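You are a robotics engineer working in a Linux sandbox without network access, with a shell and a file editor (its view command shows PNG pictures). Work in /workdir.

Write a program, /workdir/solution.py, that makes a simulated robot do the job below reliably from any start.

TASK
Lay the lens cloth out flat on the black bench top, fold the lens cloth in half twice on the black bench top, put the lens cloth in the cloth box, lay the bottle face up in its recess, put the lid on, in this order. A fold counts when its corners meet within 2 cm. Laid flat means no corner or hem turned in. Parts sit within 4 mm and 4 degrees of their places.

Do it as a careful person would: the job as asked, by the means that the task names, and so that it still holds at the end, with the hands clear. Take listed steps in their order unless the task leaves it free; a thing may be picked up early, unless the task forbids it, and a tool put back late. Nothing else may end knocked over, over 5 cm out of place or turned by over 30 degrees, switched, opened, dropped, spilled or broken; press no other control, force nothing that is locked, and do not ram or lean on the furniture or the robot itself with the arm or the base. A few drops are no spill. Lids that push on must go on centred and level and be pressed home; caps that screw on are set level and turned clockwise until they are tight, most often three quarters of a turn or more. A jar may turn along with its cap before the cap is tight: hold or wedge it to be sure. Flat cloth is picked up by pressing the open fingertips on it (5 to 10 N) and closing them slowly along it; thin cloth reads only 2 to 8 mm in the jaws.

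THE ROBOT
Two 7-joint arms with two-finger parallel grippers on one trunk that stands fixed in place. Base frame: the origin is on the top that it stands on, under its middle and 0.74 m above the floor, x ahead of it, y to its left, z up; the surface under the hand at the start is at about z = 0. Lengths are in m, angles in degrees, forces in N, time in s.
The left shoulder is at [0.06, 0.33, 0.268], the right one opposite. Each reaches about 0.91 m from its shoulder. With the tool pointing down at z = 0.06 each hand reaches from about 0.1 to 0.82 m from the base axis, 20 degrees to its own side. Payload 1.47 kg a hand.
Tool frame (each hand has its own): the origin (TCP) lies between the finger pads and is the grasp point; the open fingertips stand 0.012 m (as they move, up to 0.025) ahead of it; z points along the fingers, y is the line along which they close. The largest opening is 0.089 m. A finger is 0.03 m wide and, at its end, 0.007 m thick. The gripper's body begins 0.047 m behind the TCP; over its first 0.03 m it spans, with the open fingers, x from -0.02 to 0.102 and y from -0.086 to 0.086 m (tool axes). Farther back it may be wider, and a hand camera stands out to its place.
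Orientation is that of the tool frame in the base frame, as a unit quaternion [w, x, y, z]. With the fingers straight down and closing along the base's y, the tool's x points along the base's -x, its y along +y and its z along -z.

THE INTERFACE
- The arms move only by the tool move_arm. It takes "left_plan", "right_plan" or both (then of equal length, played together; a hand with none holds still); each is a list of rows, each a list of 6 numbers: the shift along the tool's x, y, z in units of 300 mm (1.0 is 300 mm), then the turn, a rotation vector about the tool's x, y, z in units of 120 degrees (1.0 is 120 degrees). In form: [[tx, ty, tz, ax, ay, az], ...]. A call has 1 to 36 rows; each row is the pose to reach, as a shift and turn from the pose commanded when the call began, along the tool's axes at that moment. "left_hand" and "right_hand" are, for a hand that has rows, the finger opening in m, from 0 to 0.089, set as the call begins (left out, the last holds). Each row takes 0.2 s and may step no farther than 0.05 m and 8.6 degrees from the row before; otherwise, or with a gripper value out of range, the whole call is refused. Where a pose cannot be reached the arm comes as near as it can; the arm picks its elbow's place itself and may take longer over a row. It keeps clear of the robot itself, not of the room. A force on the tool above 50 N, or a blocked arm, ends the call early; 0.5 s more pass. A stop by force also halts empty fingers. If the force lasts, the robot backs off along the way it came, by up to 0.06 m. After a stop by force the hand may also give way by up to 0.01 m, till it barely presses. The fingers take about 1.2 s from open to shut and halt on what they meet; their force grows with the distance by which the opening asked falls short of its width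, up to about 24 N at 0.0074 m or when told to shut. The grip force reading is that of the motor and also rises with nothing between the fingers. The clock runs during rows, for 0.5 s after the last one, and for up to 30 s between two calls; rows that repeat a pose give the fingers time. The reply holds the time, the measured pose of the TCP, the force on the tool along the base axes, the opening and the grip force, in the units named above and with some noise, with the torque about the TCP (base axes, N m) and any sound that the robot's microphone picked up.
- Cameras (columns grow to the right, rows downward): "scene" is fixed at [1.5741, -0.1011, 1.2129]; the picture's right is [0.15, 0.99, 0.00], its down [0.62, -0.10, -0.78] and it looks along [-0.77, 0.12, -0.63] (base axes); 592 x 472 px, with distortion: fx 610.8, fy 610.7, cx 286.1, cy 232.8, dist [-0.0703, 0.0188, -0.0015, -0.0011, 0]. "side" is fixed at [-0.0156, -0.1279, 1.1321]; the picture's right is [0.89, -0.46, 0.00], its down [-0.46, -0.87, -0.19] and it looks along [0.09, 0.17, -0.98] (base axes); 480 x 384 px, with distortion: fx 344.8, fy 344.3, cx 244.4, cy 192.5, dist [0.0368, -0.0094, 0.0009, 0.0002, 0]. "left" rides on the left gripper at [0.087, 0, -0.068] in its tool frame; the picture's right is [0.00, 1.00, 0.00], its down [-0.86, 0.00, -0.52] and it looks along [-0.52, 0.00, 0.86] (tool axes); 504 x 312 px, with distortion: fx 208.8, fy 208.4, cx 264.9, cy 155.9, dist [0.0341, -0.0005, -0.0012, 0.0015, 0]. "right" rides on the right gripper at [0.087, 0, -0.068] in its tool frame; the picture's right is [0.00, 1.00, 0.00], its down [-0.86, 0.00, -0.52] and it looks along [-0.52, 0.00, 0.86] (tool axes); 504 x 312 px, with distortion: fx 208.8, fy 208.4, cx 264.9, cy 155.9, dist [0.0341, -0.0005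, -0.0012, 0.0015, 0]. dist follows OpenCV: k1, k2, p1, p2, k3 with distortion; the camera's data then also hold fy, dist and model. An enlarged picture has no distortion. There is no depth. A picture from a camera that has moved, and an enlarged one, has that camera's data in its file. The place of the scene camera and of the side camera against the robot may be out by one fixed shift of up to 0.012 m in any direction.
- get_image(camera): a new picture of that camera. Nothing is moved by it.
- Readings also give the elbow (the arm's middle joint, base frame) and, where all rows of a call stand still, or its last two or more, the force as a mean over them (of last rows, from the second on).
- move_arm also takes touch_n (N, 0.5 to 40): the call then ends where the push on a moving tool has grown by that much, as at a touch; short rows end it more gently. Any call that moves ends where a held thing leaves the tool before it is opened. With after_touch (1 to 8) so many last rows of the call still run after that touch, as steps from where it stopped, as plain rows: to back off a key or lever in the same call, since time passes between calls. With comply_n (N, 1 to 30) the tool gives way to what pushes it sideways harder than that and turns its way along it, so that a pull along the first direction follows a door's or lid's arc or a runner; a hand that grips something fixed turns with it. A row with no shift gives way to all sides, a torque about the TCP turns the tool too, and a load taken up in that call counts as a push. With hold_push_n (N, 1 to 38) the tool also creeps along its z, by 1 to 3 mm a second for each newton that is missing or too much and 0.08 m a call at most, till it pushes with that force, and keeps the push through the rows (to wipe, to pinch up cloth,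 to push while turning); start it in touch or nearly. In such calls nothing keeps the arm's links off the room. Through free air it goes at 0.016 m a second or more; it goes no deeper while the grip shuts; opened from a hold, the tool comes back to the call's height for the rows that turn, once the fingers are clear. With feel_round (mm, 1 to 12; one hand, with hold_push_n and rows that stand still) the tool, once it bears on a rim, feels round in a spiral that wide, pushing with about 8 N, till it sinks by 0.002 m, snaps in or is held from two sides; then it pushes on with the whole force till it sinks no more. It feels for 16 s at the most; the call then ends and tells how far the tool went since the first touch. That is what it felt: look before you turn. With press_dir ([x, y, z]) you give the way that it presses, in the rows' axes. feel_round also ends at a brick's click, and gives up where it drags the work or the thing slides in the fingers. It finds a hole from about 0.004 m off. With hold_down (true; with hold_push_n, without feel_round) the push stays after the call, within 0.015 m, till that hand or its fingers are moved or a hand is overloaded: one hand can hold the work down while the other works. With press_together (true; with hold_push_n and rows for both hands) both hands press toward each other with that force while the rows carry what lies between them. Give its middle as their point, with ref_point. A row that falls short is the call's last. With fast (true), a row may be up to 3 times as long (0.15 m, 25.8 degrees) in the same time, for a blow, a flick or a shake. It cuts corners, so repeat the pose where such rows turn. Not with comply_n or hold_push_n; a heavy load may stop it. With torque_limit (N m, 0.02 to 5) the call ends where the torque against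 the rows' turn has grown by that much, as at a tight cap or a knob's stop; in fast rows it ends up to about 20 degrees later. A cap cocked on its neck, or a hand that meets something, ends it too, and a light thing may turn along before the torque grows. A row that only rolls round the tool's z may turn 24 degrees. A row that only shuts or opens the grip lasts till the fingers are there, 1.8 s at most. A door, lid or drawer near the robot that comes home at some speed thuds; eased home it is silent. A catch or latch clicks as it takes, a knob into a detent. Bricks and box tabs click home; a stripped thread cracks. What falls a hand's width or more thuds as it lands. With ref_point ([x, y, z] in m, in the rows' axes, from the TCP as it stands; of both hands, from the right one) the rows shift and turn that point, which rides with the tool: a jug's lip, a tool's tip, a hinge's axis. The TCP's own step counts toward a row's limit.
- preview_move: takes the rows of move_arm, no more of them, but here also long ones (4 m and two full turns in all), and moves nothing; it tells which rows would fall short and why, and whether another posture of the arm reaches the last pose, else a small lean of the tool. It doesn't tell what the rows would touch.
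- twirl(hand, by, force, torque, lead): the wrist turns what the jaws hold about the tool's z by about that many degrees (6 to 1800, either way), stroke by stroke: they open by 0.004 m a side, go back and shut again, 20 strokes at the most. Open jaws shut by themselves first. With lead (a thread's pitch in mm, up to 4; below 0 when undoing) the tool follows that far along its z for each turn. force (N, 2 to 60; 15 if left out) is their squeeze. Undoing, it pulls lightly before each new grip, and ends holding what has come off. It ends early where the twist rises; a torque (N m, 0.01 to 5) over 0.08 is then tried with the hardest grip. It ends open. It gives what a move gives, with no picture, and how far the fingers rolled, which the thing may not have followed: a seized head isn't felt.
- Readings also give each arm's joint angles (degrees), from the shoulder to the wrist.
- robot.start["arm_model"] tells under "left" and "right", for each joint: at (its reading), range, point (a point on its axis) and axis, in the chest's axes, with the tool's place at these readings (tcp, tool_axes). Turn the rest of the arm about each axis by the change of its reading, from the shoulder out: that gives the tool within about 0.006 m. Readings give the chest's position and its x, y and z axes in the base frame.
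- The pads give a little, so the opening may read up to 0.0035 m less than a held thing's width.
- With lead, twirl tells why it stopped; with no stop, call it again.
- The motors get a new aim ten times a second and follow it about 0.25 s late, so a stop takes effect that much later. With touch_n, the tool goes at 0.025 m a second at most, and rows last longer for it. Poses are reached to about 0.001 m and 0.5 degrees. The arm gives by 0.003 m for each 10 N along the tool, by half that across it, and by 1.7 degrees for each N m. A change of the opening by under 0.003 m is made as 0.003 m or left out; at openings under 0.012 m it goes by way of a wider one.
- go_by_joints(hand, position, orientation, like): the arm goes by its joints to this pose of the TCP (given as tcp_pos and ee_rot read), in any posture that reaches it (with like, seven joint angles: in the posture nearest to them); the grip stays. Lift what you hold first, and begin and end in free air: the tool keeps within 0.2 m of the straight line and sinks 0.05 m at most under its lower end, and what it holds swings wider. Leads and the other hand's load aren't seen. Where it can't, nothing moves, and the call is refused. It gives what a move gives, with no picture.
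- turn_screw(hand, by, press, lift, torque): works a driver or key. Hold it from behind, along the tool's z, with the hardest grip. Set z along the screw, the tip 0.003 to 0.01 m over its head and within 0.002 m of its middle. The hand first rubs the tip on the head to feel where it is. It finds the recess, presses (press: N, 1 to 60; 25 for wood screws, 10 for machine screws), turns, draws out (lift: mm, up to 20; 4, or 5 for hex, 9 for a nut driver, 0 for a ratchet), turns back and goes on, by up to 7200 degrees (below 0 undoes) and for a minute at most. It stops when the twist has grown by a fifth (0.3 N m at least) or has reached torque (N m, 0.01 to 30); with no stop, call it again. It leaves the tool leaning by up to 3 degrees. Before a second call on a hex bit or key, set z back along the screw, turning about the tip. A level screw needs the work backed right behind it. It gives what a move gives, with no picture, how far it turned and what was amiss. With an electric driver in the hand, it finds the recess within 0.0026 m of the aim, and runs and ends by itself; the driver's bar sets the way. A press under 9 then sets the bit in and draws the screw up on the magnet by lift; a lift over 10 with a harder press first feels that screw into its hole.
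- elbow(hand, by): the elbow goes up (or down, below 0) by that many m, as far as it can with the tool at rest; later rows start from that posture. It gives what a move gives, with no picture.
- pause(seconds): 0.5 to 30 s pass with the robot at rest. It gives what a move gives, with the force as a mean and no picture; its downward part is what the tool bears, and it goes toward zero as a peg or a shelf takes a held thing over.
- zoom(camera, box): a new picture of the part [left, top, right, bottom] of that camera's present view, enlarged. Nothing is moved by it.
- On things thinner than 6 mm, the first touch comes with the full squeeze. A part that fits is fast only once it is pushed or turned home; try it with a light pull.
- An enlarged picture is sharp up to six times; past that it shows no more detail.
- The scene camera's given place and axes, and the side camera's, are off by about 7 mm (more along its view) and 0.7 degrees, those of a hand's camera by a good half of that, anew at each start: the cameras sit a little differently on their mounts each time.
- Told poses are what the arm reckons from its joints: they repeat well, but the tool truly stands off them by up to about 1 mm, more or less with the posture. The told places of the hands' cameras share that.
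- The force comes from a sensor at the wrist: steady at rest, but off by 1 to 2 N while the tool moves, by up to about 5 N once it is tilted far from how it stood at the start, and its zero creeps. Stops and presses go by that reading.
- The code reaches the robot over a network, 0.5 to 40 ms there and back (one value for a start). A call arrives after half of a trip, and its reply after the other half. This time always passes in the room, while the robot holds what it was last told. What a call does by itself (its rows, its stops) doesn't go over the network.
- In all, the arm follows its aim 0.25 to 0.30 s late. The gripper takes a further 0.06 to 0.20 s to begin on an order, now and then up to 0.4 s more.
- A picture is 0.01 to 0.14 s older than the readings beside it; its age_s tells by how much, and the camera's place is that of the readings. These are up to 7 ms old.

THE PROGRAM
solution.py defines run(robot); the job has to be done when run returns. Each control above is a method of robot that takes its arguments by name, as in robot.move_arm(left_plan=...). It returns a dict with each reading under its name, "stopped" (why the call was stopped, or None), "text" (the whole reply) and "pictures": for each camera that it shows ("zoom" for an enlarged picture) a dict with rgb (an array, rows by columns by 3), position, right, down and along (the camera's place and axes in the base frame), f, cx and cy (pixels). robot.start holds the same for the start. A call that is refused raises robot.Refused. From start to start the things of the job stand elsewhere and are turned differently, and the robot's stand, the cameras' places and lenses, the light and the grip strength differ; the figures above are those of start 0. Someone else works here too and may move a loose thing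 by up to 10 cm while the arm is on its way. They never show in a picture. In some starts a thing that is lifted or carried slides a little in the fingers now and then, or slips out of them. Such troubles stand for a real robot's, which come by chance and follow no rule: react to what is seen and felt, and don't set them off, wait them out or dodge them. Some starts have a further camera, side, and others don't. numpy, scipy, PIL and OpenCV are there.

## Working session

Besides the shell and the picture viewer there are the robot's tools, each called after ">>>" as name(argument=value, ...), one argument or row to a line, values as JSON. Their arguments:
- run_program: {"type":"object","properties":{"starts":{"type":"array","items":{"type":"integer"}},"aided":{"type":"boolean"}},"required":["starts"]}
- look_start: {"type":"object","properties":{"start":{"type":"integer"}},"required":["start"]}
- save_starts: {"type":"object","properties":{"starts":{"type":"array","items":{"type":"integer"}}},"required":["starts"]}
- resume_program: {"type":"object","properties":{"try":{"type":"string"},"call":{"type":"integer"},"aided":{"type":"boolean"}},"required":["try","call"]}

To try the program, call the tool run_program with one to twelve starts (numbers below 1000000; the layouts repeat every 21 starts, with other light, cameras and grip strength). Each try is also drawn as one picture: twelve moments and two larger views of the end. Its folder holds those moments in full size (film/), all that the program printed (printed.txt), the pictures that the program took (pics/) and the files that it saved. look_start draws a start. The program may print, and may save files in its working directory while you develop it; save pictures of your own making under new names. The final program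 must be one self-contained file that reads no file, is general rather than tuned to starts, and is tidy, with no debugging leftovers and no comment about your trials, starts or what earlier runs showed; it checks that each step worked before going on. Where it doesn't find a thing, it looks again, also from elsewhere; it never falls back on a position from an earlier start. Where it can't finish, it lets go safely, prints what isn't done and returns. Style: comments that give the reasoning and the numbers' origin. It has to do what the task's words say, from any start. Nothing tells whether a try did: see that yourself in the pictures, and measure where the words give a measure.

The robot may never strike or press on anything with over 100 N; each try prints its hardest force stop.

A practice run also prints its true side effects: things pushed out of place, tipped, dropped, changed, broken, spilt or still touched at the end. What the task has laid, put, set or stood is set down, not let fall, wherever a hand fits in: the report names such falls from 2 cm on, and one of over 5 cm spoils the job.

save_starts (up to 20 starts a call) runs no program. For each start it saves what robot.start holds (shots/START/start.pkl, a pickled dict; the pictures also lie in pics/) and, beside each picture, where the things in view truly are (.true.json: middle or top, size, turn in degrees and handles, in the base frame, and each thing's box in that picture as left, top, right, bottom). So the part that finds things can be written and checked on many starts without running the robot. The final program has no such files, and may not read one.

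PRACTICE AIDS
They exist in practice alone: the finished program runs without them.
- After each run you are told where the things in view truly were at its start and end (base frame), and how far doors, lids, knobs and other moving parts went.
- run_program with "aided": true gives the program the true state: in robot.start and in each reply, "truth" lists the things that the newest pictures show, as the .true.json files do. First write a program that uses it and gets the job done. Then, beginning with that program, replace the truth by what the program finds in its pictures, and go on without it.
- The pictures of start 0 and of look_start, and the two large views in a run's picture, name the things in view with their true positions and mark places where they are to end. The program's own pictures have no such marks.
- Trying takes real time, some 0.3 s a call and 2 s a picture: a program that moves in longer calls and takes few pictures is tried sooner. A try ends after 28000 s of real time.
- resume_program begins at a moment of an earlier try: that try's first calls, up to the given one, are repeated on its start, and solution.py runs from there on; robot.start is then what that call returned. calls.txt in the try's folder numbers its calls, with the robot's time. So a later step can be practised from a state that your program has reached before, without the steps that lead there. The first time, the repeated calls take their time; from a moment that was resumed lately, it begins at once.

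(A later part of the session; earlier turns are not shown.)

```bash
cd /workdir && cat src/50_rigid.py src/80_run.py
```

```text
# ------------------------------------------------------------- rigid things
Grip = namedtuple("Grip", "take held put")  # the poses for closing, for the thing upright in the fingers, and for its goal


class Porter:
    """Finds and carries the box's lid and the bottle."""

    def __init__(self, arms, eyes):
        self.arms, self.eyes = arms, eyes
        self.things = arms.things

    def at_box(self, frame):
        return BOX in self.things and outside(frame[None, :2], self.things[BOX], *BOX.size[:2])[0] < 0.02

    def locate(self, thing, hand):
        """Measures where the thing now stands. If that hand does not find it, the other one searches."""
        guess = self.things.get(thing)
        lift = thing.seat[2] if guess is not None and self.at_box(guess) else 0.0
        for searcher in (hand, other(hand)):
            self.arms.park(other(searcher))
            try:
                seen = self.eyes.find(searcher, thing, guess, lift)
                self.things[thing] = seen.frame
                return seen
            except Trouble as trouble:
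                print(f"{searcher} hand: {trouble}")
        raise Trouble(f"the {thing.name} was not found")

    def accounts_for(self, view):
        """Whether all that is blue or green in the working area belongs to a thing at its known place.
        Left of the box lie other people's things."""
        low, high = (WALL_X + 0.01, self.things[BOX][1] - 0.95), (BENCH_FRONT - 0.01, self.things[BOX][1] + 0.22)
        for _, edge, _ in view.patches(is_blue, LID.top, 0.002) + view.patches(is_green, BOTTLE.top, 0.0006):
            away = np.min([outside(view.on_plane(edge, z), frame, *thing.size[:2])
                           for thing, frame in self.things.items() for z in (0, thing.size[2])], axis=0)
            inside = ((view.on_plane(edge, 0) > low) & (view.on_plane(edge, 0) < high)).all(axis=1)
            if inside.mean() > 0.6 and np.mean(inside & (away > 0.025)) > 0.15:
                return False
        return True

    def grips(self, hand, thing, seen, goals, floor):
        """Ways to take the thing and put it down at a goal, either way round, the best first. The hand
        leans as little as will do, and about the line of closing, so that the pads stay flat on the thing;
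        leaning away from the camera lets that see what is held. Only in a tight place does it close
        rolled or turned askew; the thing then falls into line with the pads as they meet it."""
        arm = self.arms.arm[hand]

        def roomy(q, margin=0.008):
            return self.arms.suits(hand, q, margin) and self.arms.suits(hand, raised(q, q[2] + 0.025), margin)

        def cost(grip):
            lean = grip.held[4:] @ towards(grip.held[3])
            return round(max(-lean, 3 * lean)), 2 * abs(grip.put[3] - grip.held[3]) + abs(grip.held[3] - arm.heading(grip.held))

        rough = thing is BOTTLE and floor == 0 and not self.at_box(seen.frame)
        liberties = product((0, 6, -6, 12, -12, 18, -18), (0, 18, -18, 35, -35)) if rough else [(0, 0)]
        for roll, askew in sorted(liberties, key=lambda degrees: 2.5 * abs(degrees[0]) + abs(degrees[1])):
            frame, holds = seen.frame + [0, 0, askew], []
            for lean, turn in product(range(-42, 34, 3), thing.turns):
                yaw = arm.yaw_near(frame, frame[2] + turn)
                held = pose(frame[:2], 0, yaw, lean * towards(yaw))
                held[2] = touch_height(held, thing.thickness) + thing.tips_at + seen.lift
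                take = held + np.r_[0, 0, 0, 0, roll * towards(yaw + 90)]
                holds += [(take, held)] * int(roomy(take))
            for goal in goals if rough and roll == askew == 0 else goals[:12]:
                grips = []
                for (take, held), flip in product(holds, (0, 180)):
                    put = raised(moved(held, frame, goal + [0, 0, flip]), held[2] - seen.lift + floor)
                    grips.append(Grip(take, held, np.r_[put[:3], arm.yaw_near(put, put[3]), put[4:]]))
                # the elbow drifts on the way to the box, which takes a further 8 mm of room
                free = (grip for grip in sorted(grips, key=cost) if roomy(grip.put, 0.016 if floor else 0.008))
                yield from islice(free, 1 if roll or askew else 8)

    def holds(self, hand, thing):
        return self.arms.rehearsing or abs(self.arms.opening(hand) - thing.thickness) < 0.004

    def pick_up(self, hand, thing, q, spare):
        """Closes the fingers on the thing, coming down with that much to spare between them."""
        arms = self.arms
        arms.hop(hand, arms.arm[hand].eased(raised(q, max(0.12, q[2] + 0.05))))
        arms.move({hand: raised(q, q[2] + 0.045)}, grip=thing.thickness + spare, rest=4)
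        if arms.move({hand: [raised(q, q[2] + 0.025), q]}, touch_n=6):
            raise Trouble(f"the fingers met something above the {thing.name}")
        arms.grip([hand], 0.0)
        if not self.holds(hand, thing):
            raise Slip(f"the {thing.name} is not in the fingers")

    def swing(self, hand, thing, goal):
        """Takes the held thing to the goal pose, at that pose's height. Beside the arm's column it goes
        round that, and it is turned mostly where it is the farthest from it."""
        arm = self.arms.arm[hand]
        pivot = np.r_[arm.shoulder[:2], 0]

        def to_front(q):
            excess = arm.heading(q) - np.clip(arm.heading(q), -45, 45)
            return [moved(q, pivot, pivot - [0, 0, turn]) for turn in np.linspace(0, excess, 1 + int(abs(excess) / 10 + 0.99))]

        out, back = to_front(raised(self.arms.at(hand), goal[2])), to_front(goal)[::-1]
        first, last = out[-1], back[0]
        turn = arm.yaw_near(last, last[3]) - first[3]
        across = []
        for t in np.linspace(0, 1, 3 + int(abs(turn) / 12))[1:-1]:
            share = t ** 2 if arm.radius(last) > arm.radius(first) else 1 - (1 - t) ** 2
            across.append(moved(first, np.r_[first[:2], 0], np.r_[first[:2] + t * (last - first)[:2], turn * share]))
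        for leg in (out, across + back) if len(out) > 1 else (out + across + back,):
            self.arms.move({hand: leg}, step=0.03, exact=thing is LID)
            self.arms.elbow_up(hand)
        if not self.holds(hand, thing):
            raise Slip(f"the {thing.name} has slipped")

    def lower(self, hand, q):
        """Lowers the held thing until it stands. Returns how far above q that is."""
        self.arms.move({hand: raised(q, q[2] + 0.02)}, exact=True, step=0.02)
        self.arms.move({hand: raised(q, q[2] - 0.006)}, exact=True, touch_n=5)
        return self.arms.at(hand)[2] - q[2]

    def seat(self, hand, thing, q):
        """Lowers the thing into its seat, which has some 3 mm of play. If it comes to stand high,
        on a rim, the hand tries 4 mm to each side, and stays where it got the lowest."""
        heights = {}
        for along, across in sorted(product((0, 0.004, -0.004), repeat=2), key=lambda step: np.hypot(*step)):
            offset = tuple(along * towards(q[3]) + across * towards(q[3] + 90))
            heights[offset] = self.lower(hand, shifted(q, offset))
            print("high", round(heights[offset], 4))
            if heights[offset] < thing.seated_within:
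                return
            self.arms.rise([hand], q[2] + 0.02, exact=True)
        self.lower(hand, shifted(q, min(heights, key=heights.get)))

    def release(self, hand, thing, spare):
        self.arms.grip([hand], thing.thickness + spare)
        self.arms.move({hand: raised(self.arms.at(hand), self.arms.at(hand)[2] + 0.02)})
        self.arms.rise([hand], 0.135)

    def _transfer(self, hand, thing, grip, from_box, to_box, height):
        arms = self.arms
        self.pick_up(hand, thing, grip.take, thing.spare_in_box if from_box else 0.03)
        self.swing(hand, thing, raised(grip.put, height))
        if to_box:
            self.seat(hand, thing, grip.put)
        else:
            self.lower(hand, grip.put)
        if to_box and thing is LID:
            arms.grip([hand], 0.0, rest=4, hold_push_n=15, press_dir=list(arms.frame(hand)[1].inv().apply([0, 0, -1])))
        self.release(hand, thing, thing.spare_in_box if to_box else 0.012)

    def carry(self, hand, thing, seen, goals):
        """Takes the thing to the first of the goals for which all moves are free. Returns whether there was one."""
        arms = self.arms
        arms.park(other(hand))
        from_box, to_box = self.at_box(seen.frame), self.at_box(goals[0])
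        seen = seen._replace(lift=seen.lift if from_box or seen.lift > 0.004 else 0.0)
        with arms.working_on(thing, *[BOX] * int(from_box or to_box)) as frames:
            # A thing that tips or slides in the fingers would catch the box's rim, so it is carried as high as may be.
            for grip, lift in ((grip, lift) for grip in islice(self.grips(hand, thing, seen, goals, thing.seat[2] * to_box), 150)
                               for lift in ((BOX.top + 0.045, BOX.top + 0.025) if from_box or to_box else (0.045,))):
                height = grip.held[2] + max(lift - seen.lift, 0.015)
                if arms.can(self._transfer, hand, thing, grip, from_box, to_box, height):
                    try:
                        self._transfer(hand, thing, grip, from_box, to_box, height)
                    except Barred:
                        if self.holds(hand, thing) and arms.now[hand + "_grip_force"] > 5:  # back to where it came from
                            arms.rise([hand], height, exact=True)
                            self.swing(hand, thing, raised(grip.held, height))
                            self.lower(hand, grip.held)
                        raise
                    finally:
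                        frames[thing] = np.r_[arms.at(hand)[:2], seen.frame[2] + arms.at(hand)[3] - grip.held[3]]
                        self._empty(hand, thing)
                    return True
        return False

    def _empty(self, hand, thing):
        """After a mishap: sets down what the hand still holds, right where it is, and clears the hand away."""
        arms = self.arms
        if arms.now[hand + "_grip_force"] > 5:
            if self.holds(hand, thing):
                arms.move({hand: raised(arms.at(hand), TIPS_DOWN)}, touch_n=5)
            self.release(hand, thing, thing.spare_in_box)
        arms.rise([hand], 0.135)

    def shift(self, thing, goals, will_do):
        """Puts the thing on the bench at one of the goals, unless the place where it stands will do."""
        for _ in range(10):
            try:
                seen = self.locate(thing, self._nearer_hand(thing))
                if seen.lift < 0.004 and will_do(seen.frame):
                    return
                hand = self._nearer_hand(thing)
                if not any(self.carry(h, thing, seen, goals) for h in (hand, other(hand))):
                    break
            except Trouble as trouble:
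                print(f"moving the {thing.name}: {trouble}")
        raise Trouble(f"the {thing.name} could not be moved")

    def _nearer_hand(self, thing):
        return "left" if self.things[thing][1] > 0 or self.at_box(self.things[thing]) else "right"

    def install(self, thing, middle):
        """Puts the thing on its seat at the box. Only the left hand reaches that from every start, so the
        thing first goes to the middle of the bench; there it also gets its turn."""
        along, turn, floor = thing.seat

        def seat():
            box = self.locate(BOX, "left").frame
            return np.r_[box[:2] + along * towards(box[2]), box[2] + turn]

        def handy(frame):
            return apart(frame, thing.size, self.things[BOX], BOX.size) > 0.02 and any(
                dist(frame[:2], spot[:2]) < slack and abs(wrap(frame[2] - spot[2], 180)) < 500 * slack for spot in spots)

        slack = thing.slack
        for _ in range(12):
            try:
                spots = self._free_spots(thing, np.r_[middle, self.things[BOX][2] + turn])
                self.shift(thing, spots, handy)
                goal = seat()
                if not self.carry("left", thing, self.locate(thing, "left"), [goal]):
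                    slack = 0.02
                    raise Trouble("the way to the box is not free")
                seen = self.locate(thing, "left")
                if thing is BOTTLE:  # the box may have been moved meanwhile; under the lid, the height tells
                    goal = seat()
                print("seated", seen.frame - goal, seen.lift - floor)
                if -0.006 < seen.lift - floor < thing.seated_within and dist(seen.frame[:2], goal[:2]) < 0.012:
                    return
                print(f"the {thing.name} is not in its seat")
            except Trouble as trouble:
                print(f"placing the {thing.name}: {trouble}")
        raise Trouble(f"the {thing.name} would not go into its seat")

    def _free_spots(self, thing, wanted):
        spots = [wanted + [x, y, 0] for y in (0, -0.04, 0.04, -0.1, 0.1) for x in (0, -0.04)]
        return [spot for spot in spots if all(apart(spot, thing.size, frame, t.size) > 0.03
                                              for t, frame in self.things.items() if t is not thing)] or [wanted]




def run(robot):
    job = Folder(robot)
    steps = [("finding the things", job.survey), ("making room", job.make_room),
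             ("laying out, folding and packing the cloth", job.pack_cloth),
             ("packing the bottle", job.pack_bottle), ("putting the lid on", job.close_box)]
    for done, (_, step) in enumerate(steps):
        try:
            step()
        except (Trouble, Unsafe, robot.Refused) as trouble:
            print(f"Stopped, as {trouble}. Not done: {'; '.join(name for name, _ in steps[done:])}.")
            break
    with suppress(Unsafe):
        job.recover()
```

```bash
cd /workdir && sed -n 1,300p src/60_job.py
```

```text
# ---------------------------------------------------------------------- job
EMPTY = 0.001      # shut jaws read less than this only with nothing between them

OUT = 0.07         # the cloth is laid down so far ahead of its place, and then drawn back over the bench's edge

# How far inside a tip the fingers close, and from what opening. A small bite gets a single
# layer most often, a larger one holds more surely.
BITES = ((0.016, 0.04), (0.022, 0.05), (0.025, 0.07), (0.035, 0.06))
# A pinch leaves a crease. One across a tip makes that curl, whereas the hem keeps one along itself flat.
HEM_BITES = ((0.023, 0.042), (0.022, 0.05), (0.025, 0.07))


class Job:
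    def __init__(self, robot):
        self.arms = Arms(robot)
        self.eyes = Eyes(self.arms)
        self.porter = Porter(self.arms, self.eyes)
        self.things = self.arms.things
        self.place = None
        self.surprises = 0
        self.last_spread = None

    # ------------------------------------------------------------ getting ready
    def survey(self):
        arms, eyes = self.arms, self.eyes
        for hand, thing in (("left", BOX), ("right", LID)):
            self.park()
            self.things[thing] = eyes.calibrate(hand, thing, eyes.find(hand, thing).frame)
        self.porter.locate(BOTTLE, "right")

    @property
    def lane(self):
        """The y along which the folded cloth lies: there both hands can clamp it at the bench's edge."""
        return min(-0.06, self.place[1] + 0.02)

    def make_room(self):
        """Chooses the place for the flat cloth, and moves the bottle and the lid out of its way."""
        # That place is at the bench's front edge, clear of the box, and as nearly between the
        # shoulders as that allows, because both hands must work close to them.
        box_edge = corners_of(self.things[BOX], *BOX.size[:2])[:, 1].min()
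        self.place = np.array([BENCH_FRONT - CLOTH / 2 - 0.01, min(0.0, box_edge - CLOTH / 2 - 0.04)])
        left, right = self.place[1] + CLOTH / 2 + 0.07, min(self.place[1] - CLOTH / 2 - 0.07, self.lane - 0.17)
        zone = (np.array([self.place[0] + 0.02, (left + right) / 2, 0]), (CLOTH + 0.11, left - right))
        lid_aside = np.array([0.385, right - LID.width / 2 - 0.01, 0])
        lid_goes = apart(self.things[LID], LID.size, *zone) < -0.005
        taken = [zone] + [(lid_aside, np.add(LID.size, 0.02))] * int(lid_goes)

        def clear(frame, gap=0.0):
            return all(apart(frame, BOTTLE.size, *area) > gap for area in taken)

        bottle = self.things[BOTTLE]
        if not clear(bottle):
            # The room that is left lies round the right column; the bench ends 0.955 right of the box.
            arm = self.arms.arm["right"]
            spots = [np.r_[arm.shoulder[:2] + radius * towards(heading), heading + askew] for radius in (0.16, 0.19, 0.22)
                     for heading in range(-90, 91, 10) for askew in (0, bottle[2] - arm.heading(bottle))]
            spots = [spot for spot in spots if spot[1] > self.things[BOX][1] - 0.88 and clear(spot, 0.01)
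                     and apart(spot, BOTTLE.size, self.things[LID], LID.size) > 0.01]
            self.porter.shift(BOTTLE, sorted(spots, key=lambda spot: dist(spot[:2], bottle[:2])), clear)
        if lid_goes:
            self.porter.shift(LID, [lid_aside], lambda frame: apart(frame, LID.size, *zone) > -0.005)

    def take_stock(self):
        """Someone has moved something: measures all things anew, and clears the cloth's place again."""
        self.surprises += 1
        for hand, thing in (("right", LID), ("right", BOTTLE), ("left", BOX)):
            self.porter.locate(thing, hand)
        self.make_room()

    # ------------------------------------------------------------ handling cloth
    def holds(self, *hands):
        return self.arms.rehearsing or all(EMPTY < self.arms.opening(h) < 0.012 for h in hands)

    def see_cloth(self, xy=None, height=0.44):
        """The outline of the whole cloth, seen from above."""
        looks = [("right", self.place if xy is None else xy)] + [(h, np.array(place)) for h in HANDS for place in SEARCH[h][:2]]
        for hand, place in looks:
            try:
                for _ in range(4):
                    self.arms.park(other(hand))
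                    view = self.eyes.look(hand, place, height, 0.26, 0)
                    if self.surprises < 2 and not self.porter.accounts_for(view):
                        self.take_stock()
                        continue
                    outline = Outline(view)
                    if outline.true.mean() > 0.97 or dist(outline.middle, place) < 0.03:
                        if outline.share < 0.08:  # half of what the tightest heap covers
                            raise Trouble("that yellow patch is too small")
                        return outline
                    place = outline.middle
            except Trouble as trouble:
                print(f"looking for the cloth: {trouble}")
        raise Trouble("the cloth is not to be seen")

    def _closing_yaw(self, hand, xy, inward, later=0):
        """Closing along inward, with the cloth towards the other hand's side if the wrist allows that,
        now and when it has turned on by later."""
        yaws = inward + 90 * SIDE[hand] + np.array([0, 180])
        rolls = wrap(yaws - self.arms.arm[hand].heading(xy))
        return yaws[np.argmin(np.maximum(np.maximum(abs(rolls), abs(rolls + later)), 125))]

    def pinch(self, spots, opening):
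        """Presses the open fingertips on the cloth ({hand: (xy, yaw)}), closes them slowly, and lifts
        a little. Returns whether all hands hold."""
        arms = self.arms
        poses = {h: arms.grasp_pose(h, xy, yaw) for h, (xy, yaw) in spots.items()}
        hands = list(poses)
        arms.move({h: [raised(q, 0.09), raised(q, 0.04)] for h, q in poses.items()}, grip=opening)
        arms.move({h: raised(q, 0.02) for h, q in poses.items()}, exact=True, touch_n=4)
        arms.grip(hands, opening, rest=2, hold_push_n=8)
        for narrower in (0.03, 0.014, 0.0):
            self._squeeze(hands, narrower, hold_push_n=8)
        # A finger that drags on the bare bench spends part of the squeeze; a second try gets it all.
        weak = [h for h in hands if arms.now[h + "_grip_force"] < 12 and self.holds(h)]
        if weak:
            self._squeeze(weak, 0.009)
            self._squeeze(weak, 0.0)
        try:
            arms.rise(hands, 0.05)
        except Slip:
            return False
        return self.holds(*hands)

    def _squeeze(self, hands, opening, **options):
        try:
            self.arms.grip(hands, opening, **options)
        except Slip:  # cloth that bunches up between the fingers is taken for a loss
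            self.arms.grip(hands, opening, **options)

    def take(self, hand, tip, bites=BITES, turn=0, later=0):
        """Pinches the cloth at that tip, closing along its bisector or, turned by 45 degrees, across
        one of its hems. The wrist is left free to turn on by later. Returns the tip as it was last seen."""
        for bite, opening in bites:
            yaw = self._closing_yaw(hand, tip.xy, tip.inward + turn, later)
            view = self.eyes.look(hand, tip.xy, 0.21, 0.09, yaw)
            if not self.arms.rehearsing:
                closer = Outline(view).farthest(tip.inward + 180, tip.xy)
                if dist(closer.xy, tip.xy) > 0.041:
                    raise Trouble("the cloth has moved")
                tip = closer if abs(wrap(closer.inward - tip.inward)) < 25 else closer._replace(inward=tip.inward)
            xy = tip.xy + bite * towards(tip.inward + turn) + 0.014 * bool(turn) * towards(tip.inward - turn)
            if self.pinch({hand: (xy, self._closing_yaw(hand, xy, tip.inward + turn, later))}, opening):
                return tip
            self.let_go(hand)
        raise Trouble("the cloth could not be pinched")

    def let_go(self, *hands):
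        self.arms.grip(hands, 0.04)
        self.arms.rise(hands, 0.12, fast=True)

    def wipe_off(self, ways):
        """Lets go and strokes the pinched fold out, each hand along its bearing."""
        arms = self.arms
        arms.grip(list(ways), 0.03)
        strokes = {}
        for h in ways:
            stroke = [arms.arm[h].eased(shifted(arms.at(h), t * towards(ways[h]))) for t in np.linspace(0, 0.035, 4)]
            strokes[h] = [raised(q, touch_height(q, 0.03) + 0.003) for q in stroke]
        arms.move(strokes)
        arms.rise(list(ways), 0.12, fast=True)

    def pull(self, reading="force"):
        """How hard the cloth pulls the hands together."""
        if self.arms.rehearsing:
            return 0.0
        between = unit(self.arms.at("left")[:3] - self.arms.at("right")[:3])
        return np.subtract(self.arms.now["right_" + reading], self.arms.now["left_" + reading]) @ between / 2

    def lift_slack(self, *stops):
        """Moves both hands through these poses, in which a cloth that is rightly held stays slack."""
        for poses in stops:
            self.arms.move(poses)
            if self.pull() > 4:  # twice the sensor's error
                raise Trouble("there is too little cloth between the hands")

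    def stretch(self, pair, first, last):
        """Parts the hands (pair(half span) gives their poses) until the cloth pulls, which it does all at
        once. Returns half the span at which it was last slack."""
        forces = []
        for half in np.arange(first, last, 0.005):
            self.arms.move(pair(half), rest=2)
            forces.append(self.pull("mean force"))
            if forces[-1] > min(forces[0] + 0.9, 2.5):
                break
        if not self.holds(*HANDS):
            raise Slip("the cloth has slipped")
        return half - 0.005

    # ------------------------------------------------------------ laying it flat
    def pinchable(self, hand, xy):
        """Whether that hand can get its fingers down there, clear of the other things."""
        if xy[0] > BENCH_FRONT or self.arms.arm[other(hand)].radius(xy) < COLUMN_BERTH:
            return False
        if any(outside(xy[None], frame, *thing.size[:2])[0] < 0.03 for thing, frame in self.things.items()):
            return False
        return 0.17 < self.arms.arm[hand].radius(xy) < 0.70 and np.hypot(*xy) > 0.14

    def fetch(self, outline):
        """If the cloth lies in its compartment of the box, the left hand lifts it out. Returns whether it did."""
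        arms, box = self.arms, self.things[BOX]
        spots = [box[:2] + (COMPARTMENT + along) * towards(box[2]) + across * towards(box[2] + 90)
                 for along, across in product((0, -0.05, 0.05), repeat=2)]
        depths = [cv2.pointPolygonTest(outline.points.astype(np.float32), tuple(spot), True) for spot in spots]
        if max(depths) < 0.01:
            return False
        spot = spots[np.argmax(np.minimum(depths, 0.03))]
        arms.park("right")
        arms.hop("left", pose(spot, 0.14, box[2]))
        with arms.working_on(BOX):
            if not self.pinch({"left": (spot, box[2])}, 0.04):
                self.let_go("left")
                raise Slip("the cloth could not be pinched")
            arms.rise(["left"], 0.38, step=0.02)
        return True

    def first_hold(self, outline, preferred):
        """Takes the cloth by its most outstanding tip. Returns the hand that has it."""
        choices = [(dist(tip.xy, outline.middle) - 0.001 * tip.angle - 0.1 * abs(self.arms.arm[h].radius(tip.xy) - 0.4)
                    + 0.05 * (h == preferred), h, tip)
                   for tip in outline.tips(170) for h in HANDS if self.pinchable(h, tip.xy + 0.02 * towards(tip.inward))]
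        for _, hand, tip in sorted(choices, key=lambda choice: -choice[0]):
            try:
                self.arms.park(other(hand))
                self.take(hand, tip)
                return hand
            except Trouble as trouble:
                print(f"taking the cloth: {trouble}")
                self.recover()
        raise Trouble("no tip of the cloth is in reach")

    def drape(self, hand, top=0.47):
        """Lets the cloth hang from the hand at that height and trails it down on the bench, so that
        what hung lowest, which is a corner, becomes its tail."""
        arms, y, side = self.arms, self.place[1], SIDE[hand]
        way = [pose((0.37, y + side * (out - 1.3 * (0.47 - top))), z) for out, z in ((0.08, 0.32), (0.24, 0.17), (0.34, 0.095))]
        way.insert(0, pose((0.37, y - side * 0.14), top))
        here = arms.at(hand)
        arms.move({hand: [raised(here, max(here[2], 0.12)), raised(way[0], max(here[2], 0.25))]})
        arms.move({hand: way[0]}, step=0.016, rest=3)  # slowly, or it leaves the bench swinging
        arms.move({hand: way[1:]})
        if not self.holds(hand):
            raise Slip("the cloth has slipped")

    def unfurl(self, outline):
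        """From any state to one with a free hem. One hand gets a corner, the other a point on a hem near
        the opposite corner. The cloth hangs folded along the line between them; as that misses the
        diagonal, the larger part juts out with two neighbouring corners when it is laid down.
        Returns where the first hand's corner lies."""
        arms = self.arms
        keeper = "right" if self.place[1] > -0.04 else "left"  # it will end the farther from its column
        fetched = self.fetch(outline)
        hand = "left" if fetched else self.first_hold(outline, other(keeper))
        for trails in range(6):
            self.drape(hand, 0.35 if fetched and not trails else 0.47)  # still folded, it hangs less low
            outline = Outline(self.eyes.look(other(hand), np.array([0.36, self.place[1] - SIDE[hand] * 0.03]), 0.38, 0.25, 0))
            tail = int(np.argmax(np.linalg.norm(outline.points - arms.at(hand)[:2], axis=1)))
            axis = outline.points[tail] - arms.at(hand)[:2]
            length = np.linalg.norm(axis)
            print("trail", hand, round(length, 3))
            # only from a corner does the cloth trail much longer than a hem
            if hand == keeper and length > (0.35 if trails < 2 else 0.27):
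                break
            self.let_go(hand)
            arms.park(hand)
            hand = other(hand)
            # A short trail is still bundled up. With both fingers well on it, the pinch gets its top layer only.
            self.take(hand, outline.tip(tail), BITES if length > 0.2 else BITES[::-1])
        else:
            raise Trouble("the cloth stays bundled up")
        beside = (tail + np.r_[-80:-55, 55:80]) % len(outline.points)
        sideways = np.abs((outline.points[beside] - outline.points[tail]) @ left_of(unit(axis)))
        self.take(other(hand), outline.tip(beside[np.argmax(sideways)]), bites=BITES[1:])
        apex = 35 * SIDE[hand]
        middle = self.place - [0.055, 0.03 * (hand == "left")]

        def pair(half, ahead=0.19, z=0.32):
            return {h: pose(middle + ahead * towards(0.6 * apex) + half * towards(apex + 90 * SIDE[h]), z, apex) for h in HANDS}

        self.lift_slack({h: [raised(arms.at(h), 0.14), pair(0.13)[h]] for h in HANDS})
        half = self.stretch(pair, 0.13, 0.21)
        print("diagonal", round(2 * half, 3))
        # Corners that touch down on the bench turn under, so they are let down before it and drawn up over its edge.
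        course = ((0.28, 0.32), (0.28, 0.18), (0.19, 0.10), (0.01, 0.06), (-0.015, 0.04))
        arms.move({h: [pair(half, ahead, z)[h] for ahead, z in course] for h in HANDS}, step=0.035)
        self.let_go(*HANDS)
        return arms.at(hand)[:2]

    def hems(self, tips, flaws, nearly_flat):
        """The hems to lift the cloth by, the best first, each as ({hand: corner}, (way, quarter turns)). The cloth keeps the
        same face up, or the pinched corners would be left turned over: so it is laid towards the robot
        (way -1) or away from it (way 1) as it lies beyond the hem or before it. The corners that end at
        the front pass over the bench's edge, which cures most flaws."""
        choices = []
        for (i, left), (k, right) in permutations(enumerate(tips), 2):
            ahead = wrap(bearing(left.xy - right.xy) - 90)
            corners = {"left": left, "right": right}
            if not (0.22 < dist(left.xy, right.xy) < 0.335 and abs(ahead) < 115
                    and all(self.pinchable(h, tip.xy + 0.02 * towards(tip.inward)) for h, tip in corners.items())):
                continue
            cramped = sum(max(0, 0.2 - self.arms.arm[h].radius(tip.xy)) for h, tip in corners.items())
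```

```bash
cd /workdir && sed -n 300,560p src/60_job.py
```

```text
            cramped = sum(max(0, 0.2 - self.arms.arm[h].radius(tip.xy)) for h, tip in corners.items())
            short = max(0, 0.26 - dist(left.xy, right.xy))
            held = flaws[i] + flaws[k]
            free = sum(flaws) - held
            for way, left_over in {1: 0.2 * held + 0.7 * free, -1: 8 + held + 0.1 * free}.items():
                askew = [abs(wrap(tip.inward - ahead + SIDE[h] * (90 + 45 * way))) for h, tip in corners.items()]
                if max(askew) < 34:
                    kind = way, round(ahead / 90)
                    cost = (left_over if nearly_flat else held) + 0.3 * sum(askew) + 0.03 * abs(ahead) + 200 * cramped + 500 * short
                    choices.append((cost + 25 * (kind == self.last_spread), corners, kind))  # what has just failed comes late
        return [choice[1:] for choice in sorted(choices, key=lambda choice: choice[0])]

    def spread(self, corners, way):
        """Lifts the cloth by two corners so that it hangs open, and lays it down."""
        arms = self.arms
        yaws, turns = {}, {h: -45 * SIDE[h] * way * (abs(tip.angle - 90) < 20) for h, tip in corners.items()}
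        x, y = self.place
        self.park()
        for hand in sorted(HANDS, key=lambda h: corners[h].xy[0]):
            # a hand that turned the long way round would wind the cloth about its fingers
            tip, arm, hanging = corners[hand], arms.arm[hand], -SIDE[hand] * (90 + 45 * way)
            later = wrap(hanging - tip.inward) + arm.heading(tip.xy) - arm.heading((x, y + 0.14 * SIDE[hand]))
            tip = self.take(hand, tip, HEM_BITES if turns[hand] else BITES, turns[hand], later)
            yaws[hand] = arms.at(hand)[3] + wrap(hanging - tip.inward)
            if abs(yaws[hand] - arm.heading((x, y + 0.14 * SIDE[hand]))) > 170:
                raise Barred(f"the {hand} wrist cannot turn so far")

        def pair(half, ahead=0.05, z=0.345):
            # close to the shoulders the wrists lean forward, side by side
            lean = np.clip((0.06 - ahead) * 700 * z, 0, 42)
            return {h: pose((x + ahead, y + half * SIDE[h]), z, yaws[h], (lean, 0)) for h in HANDS}

        def go(*stops, **options):
            arms.move({h: [pair(half, *stop)[h] for stop in stops] for h in HANDS}, **options)

        # the hem swings round its middle, so that the hands keep their distance
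        half = 0.125 if all(turns.values()) else 0.115
        hem = arms.at("left")[:2] - arms.at("right")[:2]
        stops = [{h: raised(arms.at(h), 0.09) for h in HANDS}]
        for t in (1 / 3, 2 / 3, 1):
            blend = {h: (1 - t) * stops[0][h] + t * pair(half, 0.04, 0.2)[h] for h in HANDS}
            middle = (blend["left"][:2] + blend["right"][:2]) / 2
            reach = ((1 - t) * min(np.hypot(*hem) / 2, 0.133) + t * half) * towards(90 + (1 - t) * wrap(bearing(hem) - 90))
            stops.append({h: np.r_[middle + SIDE[h] * reach, blend[h][2:]] for h in HANDS})
        self.lift_slack(*stops, pair(half))
        half = self.stretch(pair, half, 0.155)
        if way == 1:
            # The lower hem touches down at the square's other side. From there the hands come down at
            # 45 degrees, so the cloth is laid without sliding; then they draw it taut and let its corners
            # drop beyond the edge, provided that enough of it trails behind to keep it on the bench.
            go((-0.175, 0.335), step=0.025, rest=4)
            go((-0.15, 0.305), (-0.02, 0.172), step=0.035)
            trails = arms.rehearsing or any(Outline(self.eyes.snap(h)).points[:, 0].min() < x - 0.11 for h in HANDS)
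            go((0.10, 0.05), (0.125, 0.036), *[(0.125 + OUT, 0.03)] * trails, step=0.035)
            return self.let_go(*HANDS)
        # The cloth is let down before the bench and drawn up over its edge.
        go((0.215, 0.345), step=0.025, rest=3)
        go((0.215, 0.13), (0.15, 0.07), (-0.02, 0.045), (OUT - 0.125, 0.032), step=0.03)
        outward = {h: 135 * SIDE[h] + turns[h] for h in HANDS}
        if arms.can(self.wipe_off, outward):
            self.wipe_off(outward)
        else:
            self.let_go(*HANDS)

    def press(self, hand, q, opening, force):
        """Sets the fingertips on the cloth at q and presses. The last millimetres go slowly, as the bench is hard."""
        arms, z = self.arms, touch_height(q, opening)
        if dist(arms.at(hand)[:2], q[:2]) > 0.05:
            arms.hop(hand, arms.arm[hand].eased(raised(q, 0.12)))
        if arms.at(hand)[2] > z + 0.02:
            arms.move({hand: [raised(q, 0.06), raised(q, z + 0.02)]}, grip=opening, rest=3)
            arms.move({hand: raised(q, z + 0.005)}, exact=True, touch_n=2)
        arms.move({hand: raised(q, z - 0.005)}, exact=True, step=0.0015, touch_n=2)
        arms.grip([hand], opening, rest=1, hold_push_n=force)

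    def slide(self, hand, q, opening, by):
        """Draws the cloth over the bench, under fingertips that press on it at q."""
        self.press(hand, q, opening, 4)
        self.arms.move({hand: shifted(self.arms.at(hand), by)}, step=0.008, exact=True, hold_push_n=4)
        self.arms.rise([hand], 0.12)

    def upright(self, hand, xy, inward):
        """A pose at xy in which the flat ends of both fingers bear on the cloth, one behind the other along inward."""
        q = self.arms.grasp_pose(hand, xy, self._closing_yaw(hand, xy, inward))
        if np.hypot(*q[4:]) > 5:
            raise Trouble("a leaning hand would rumple the corner")
        return q

    def tease(self, hand, tip, by):
        """Flattens a ridge behind a corner: the edge of the shut fingers pins the tip and draws it out by that much."""
        outward = towards(tip.inward + 180)
        self.slide(hand, self.upright(hand, tip.xy + 0.002 * outward, tip.inward), 0.0, by * outward)

    def knead(self, hand, corner, inward, depth):
        """Flattens a tip that curls up. The cloth keeps a sharp crease until it is creased the other way: so the
        outer finger strokes the tip down and pins it, and the fingers raise a ridge at that depth and smooth it out."""
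        arms = self.arms
        q = self.upright(hand, corner + depth * towards(inward), inward)
        hover = raised(q, touch_height(q, 0.04) + 0.005)
        behind = shifted(hover, 0.06 * towards(inward))  # clear of a tip that has flipped right over
        arms.hop(hand, raised(behind, 0.12))
        arms.move({hand: [raised(behind, 0.045), behind]}, grip=0.04, rest=1)
        arms.move({hand: hover}, exact=True, step=0.012)
        self.press(hand, q, 0.04, 5)
        for opening in (0.012, 0.046):
            self._squeeze([hand], opening, hold_push_n=5)
        arms.rise([hand], 0.12)

    def withdraw(self, hand):
        """Opens the hand where it is, draws it back along its fingers and parks it."""
        arms = self.arms
        if arms.opening(hand) < 0.02:
            arms.grip([hand], 0.03)
        if arms.at(hand)[2] < 0.09:
            back = arms.at(hand) + np.r_[arms.frame(hand)[1].apply([0, 0, -0.045]), 0, 0, 0]
            column = arms.arm[other(hand)]
            back = shifted(back, max(COLUMN_BERTH + 0.02 - column.radius(back), 0) * towards(column.heading(back)))
            arms.move({hand: [back, raised(back, 0.12)]}, step=0.02)
        arms.park(hand)

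    def recover(self):
        """Clears the hands away. Cloth that hangs from them stays with one hand, which lays it on the bench."""
        bearers = [h for h in HANDS if self.holds(h) and self.arms.at(h)[2] > 0.07][:1]
        steps = [(self.withdraw, h) for h in HANDS if h not in bearers]
        steps += [(step, h) for h in bearers for step in (self.drape, self.withdraw)]
        for step, hand in steps + [(self.withdraw, h) for h in HANDS]:  # one hand may have been in the other's way
            try:
                step(hand)
            except Trouble as trouble:
                print(f"clearing the {hand} hand: {trouble}")

    def park(self):
        try:
            self.arms.park("right", "left")
        except Trouble:
            self.arms.park("left", "right")

    def by_either_hand(self, hands, action, *args):
        """Does the action with the first of these hands that is free to. Returns whether one was."""
        for hand in hands:
            self.arms.park(other(hand))
            if self.arms.can(action, hand, *args):
                try:
                    action(hand, *args)
                    return True
                except Barred:
                    self.withdraw(hand)
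        return False

    def inspect(self, outline, corner, inward):
        """The true tip at that corner of the outline, and its height. From over the cloth's middle a raised tip
        seems farther out than it is; a close view from another side shows by how much."""
        yaw = self._closing_yaw("right", corner, inward)
        try:
            outlines = outline, Outline(self.eyes.look("right", corner, 0.21, 0.08, yaw, yaw + 180))
        except Barred:
            outlines = outline, outline
        tips = [o.farthest(inward + 180, corner).xy for o in outlines]
        slants = [(tip - o.eye[:2]) / o.eye[2] for tip, o in zip(tips, outlines)]
        base = slants[0] - slants[1]
        height = max(0, (tips[0] - tips[1]) @ base / max(base @ base, 0.1))
        return Tip(tips[1] - height * slants[1], inward, 90), height

    def tend(self, outline, fit, tries):
        """Looks closely at each corner, and mends the first that needs it, though not more than twice by the same
        means. Returns None if it has touched one, else the corners' flaws (1 is as much as a fold can bear)."""
        flaws = []
        for corner in fit.corners:
            inward, which = bearing(fit.frame[:2] - corner), tuple(corner > fit.frame[:2])
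            self.arms.park("left")
            tip, height = self.inspect(outline, corner, inward)
            short = (tip.xy - corner) @ towards(inward)
            print("corner", corner, round(short * 1000), round(height * 1000))
            flaws.append(max(short / 0.011, (short + height) / 0.012))  # a raised tip goes on curling when it is lifted
            curled = height > 0.0065 or short > 0.02
            tries[which, curled] += flaws[-1] > 0.92
            if flaws[-1] > 0.92 and tries[which, curled] <= 2:
                depth = 0.026 if (short > 0.02) == (tries[which, curled] == 2) else 0.033  # a large flap is creased farther in
                mend = (self.knead, corner, inward, depth) if curled else (self.tease, tip, short - 0.001)
                if self.by_either_hand(HANDS[::-1], *mend):
                    return None
        return np.array(flaws)

    def draw(self, outline, by):
        """Draws the cloth that far over the bench, by the side that goes ahead, so that it stays flat.
        Returns whether a hand was free to."""
        offsets = outline.points - outline.middle
        in_line = np.abs(offsets @ left_of(unit(by))) < 0.04
        lead = outline.middle + ((offsets[in_line] @ unit(by)).max() - 0.05) * unit(by)
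        by = by + 0.008 * unit(by)  # what the cloth lags behind the fingers

        def pull(hand):
            end = self.arms.grasp_pose(hand, lead + by, bearing(by) + 180)
            self.slide(hand, shifted(end, -by), 0.07, by)

        return self.by_either_hand(HANDS[::1 if lead[1] < 0 else -1], pull)

    def bring_in(self, outline, fit, tries):
        """Draws the cloth back from the bench's edge or, if it lies open, to its place. Returns whether it did."""
        by = self.place - fit.frame[:2]
        if outline.points[:, 0].max() > BENCH_FRONT - 0.002:
            near = outline.points[np.abs(outline.points[:, 1] - outline.middle[1]) < 0.04, 0].min()
            back = np.clip(near - self.place[0] + CLOTH / 2, 0.012, 0.12)
            by = np.array([-back, np.clip(self.place[1] - outline.middle[1], -back / 3, back / 3)])
        elif outline.share < 0.88 or np.hypot(*by) < 0.025 + 0.015 * tries["draw"]:
            return False
        tries["draw"] += 1
        return tries["draw"] <= 4 and self.draw(outline, by)

    def lay_anew(self, outline, fit, flaws, sure):
        """Spreads the cloth by its most promising hem. sure: where a true corner is known to lie, or None.
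        Returns whether there was a hem."""
        nearly_flat = outline.share > 0.88
        if nearly_flat:
            tips = [Tip(outline.nearest(corner), bearing(fit.frame[:2] - corner), 90) for corner in fit.corners]
            flaws = 20 * np.clip(flaws - 0.7, 0, 2)
        else:
            tips = [tip for tip in outline.tips(130) if tip.angle > 30]
            known = [sure is not None and dist(tip.xy, sure) < 0.05 for tip in tips]
            flaws = [0 if certain else abs(tip.angle - 90) + 10 for tip, certain in zip(tips, known)]
            tips = [tip._replace(angle=45) if certain else tip for tip, certain in zip(tips, known)]  # it lies doubled
        self.park()
        for corners, kind in self.hems(tips, flaws, nearly_flat):
            if self.arms.can(self.spread, corners, kind[0]):
                print("way", *kind)
                self.last_spread = kind
                self.spread(corners, kind[0])
                return True
        return False

    def flatten(self):
        """Works until the cloth lies flat. Returns its frame."""
        sure, share_before, spreads, tries = None, 0.5, 0, Counter()
        for _ in range(90):
            try:
                outline = self.see_cloth()
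                fit = outline.fit(CLOTH, CLOTH)
                print(f"share {outline.share:.2f} stray {fit.stray:.3f} {(fit.gaps*1000).round()} {(fit.excess*1000).round()}")
                if self.bring_in(outline, fit, tries):
                    continue
                # A corner that is turned in by as little as 2 cm leaves a gap of 14 mm.
                flaws = fit.gaps / 0.011
                if fit.gaps.max() < 0.03 and max(fit.stray, *np.abs(fit.excess)) < 0.022:
                    flaws = self.tend(outline, fit, tries)
                    if flaws is None:
                        continue
                    # Each handling leaves creases of its own, so the demand eases a little with time.
                    if max(*flaws, fit.stray / 0.009, *np.abs(fit.excess) / 0.013) < min(1 + 0.03 * spreads, 1.3):
                        return fit.frame
                # Spreading goes on as long as it opens the cloth further, but not for ever.
                spreads += 1
                promising = sure is not None or (outline.share > min(0.75, share_before + 0.05) and spreads % 9 > 0)
                known, sure, share_before, tries = sure, None, outline.share, Counter()
                if not (promising and self.lay_anew(outline, fit, flaws, known)):
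                    sure, self.last_spread = self.unfurl(outline), None
            except Trouble as trouble:
                print(f"laying the cloth flat: {trouble}")
                self.recover()
        raise Trouble("the cloth would not lie flat")
```

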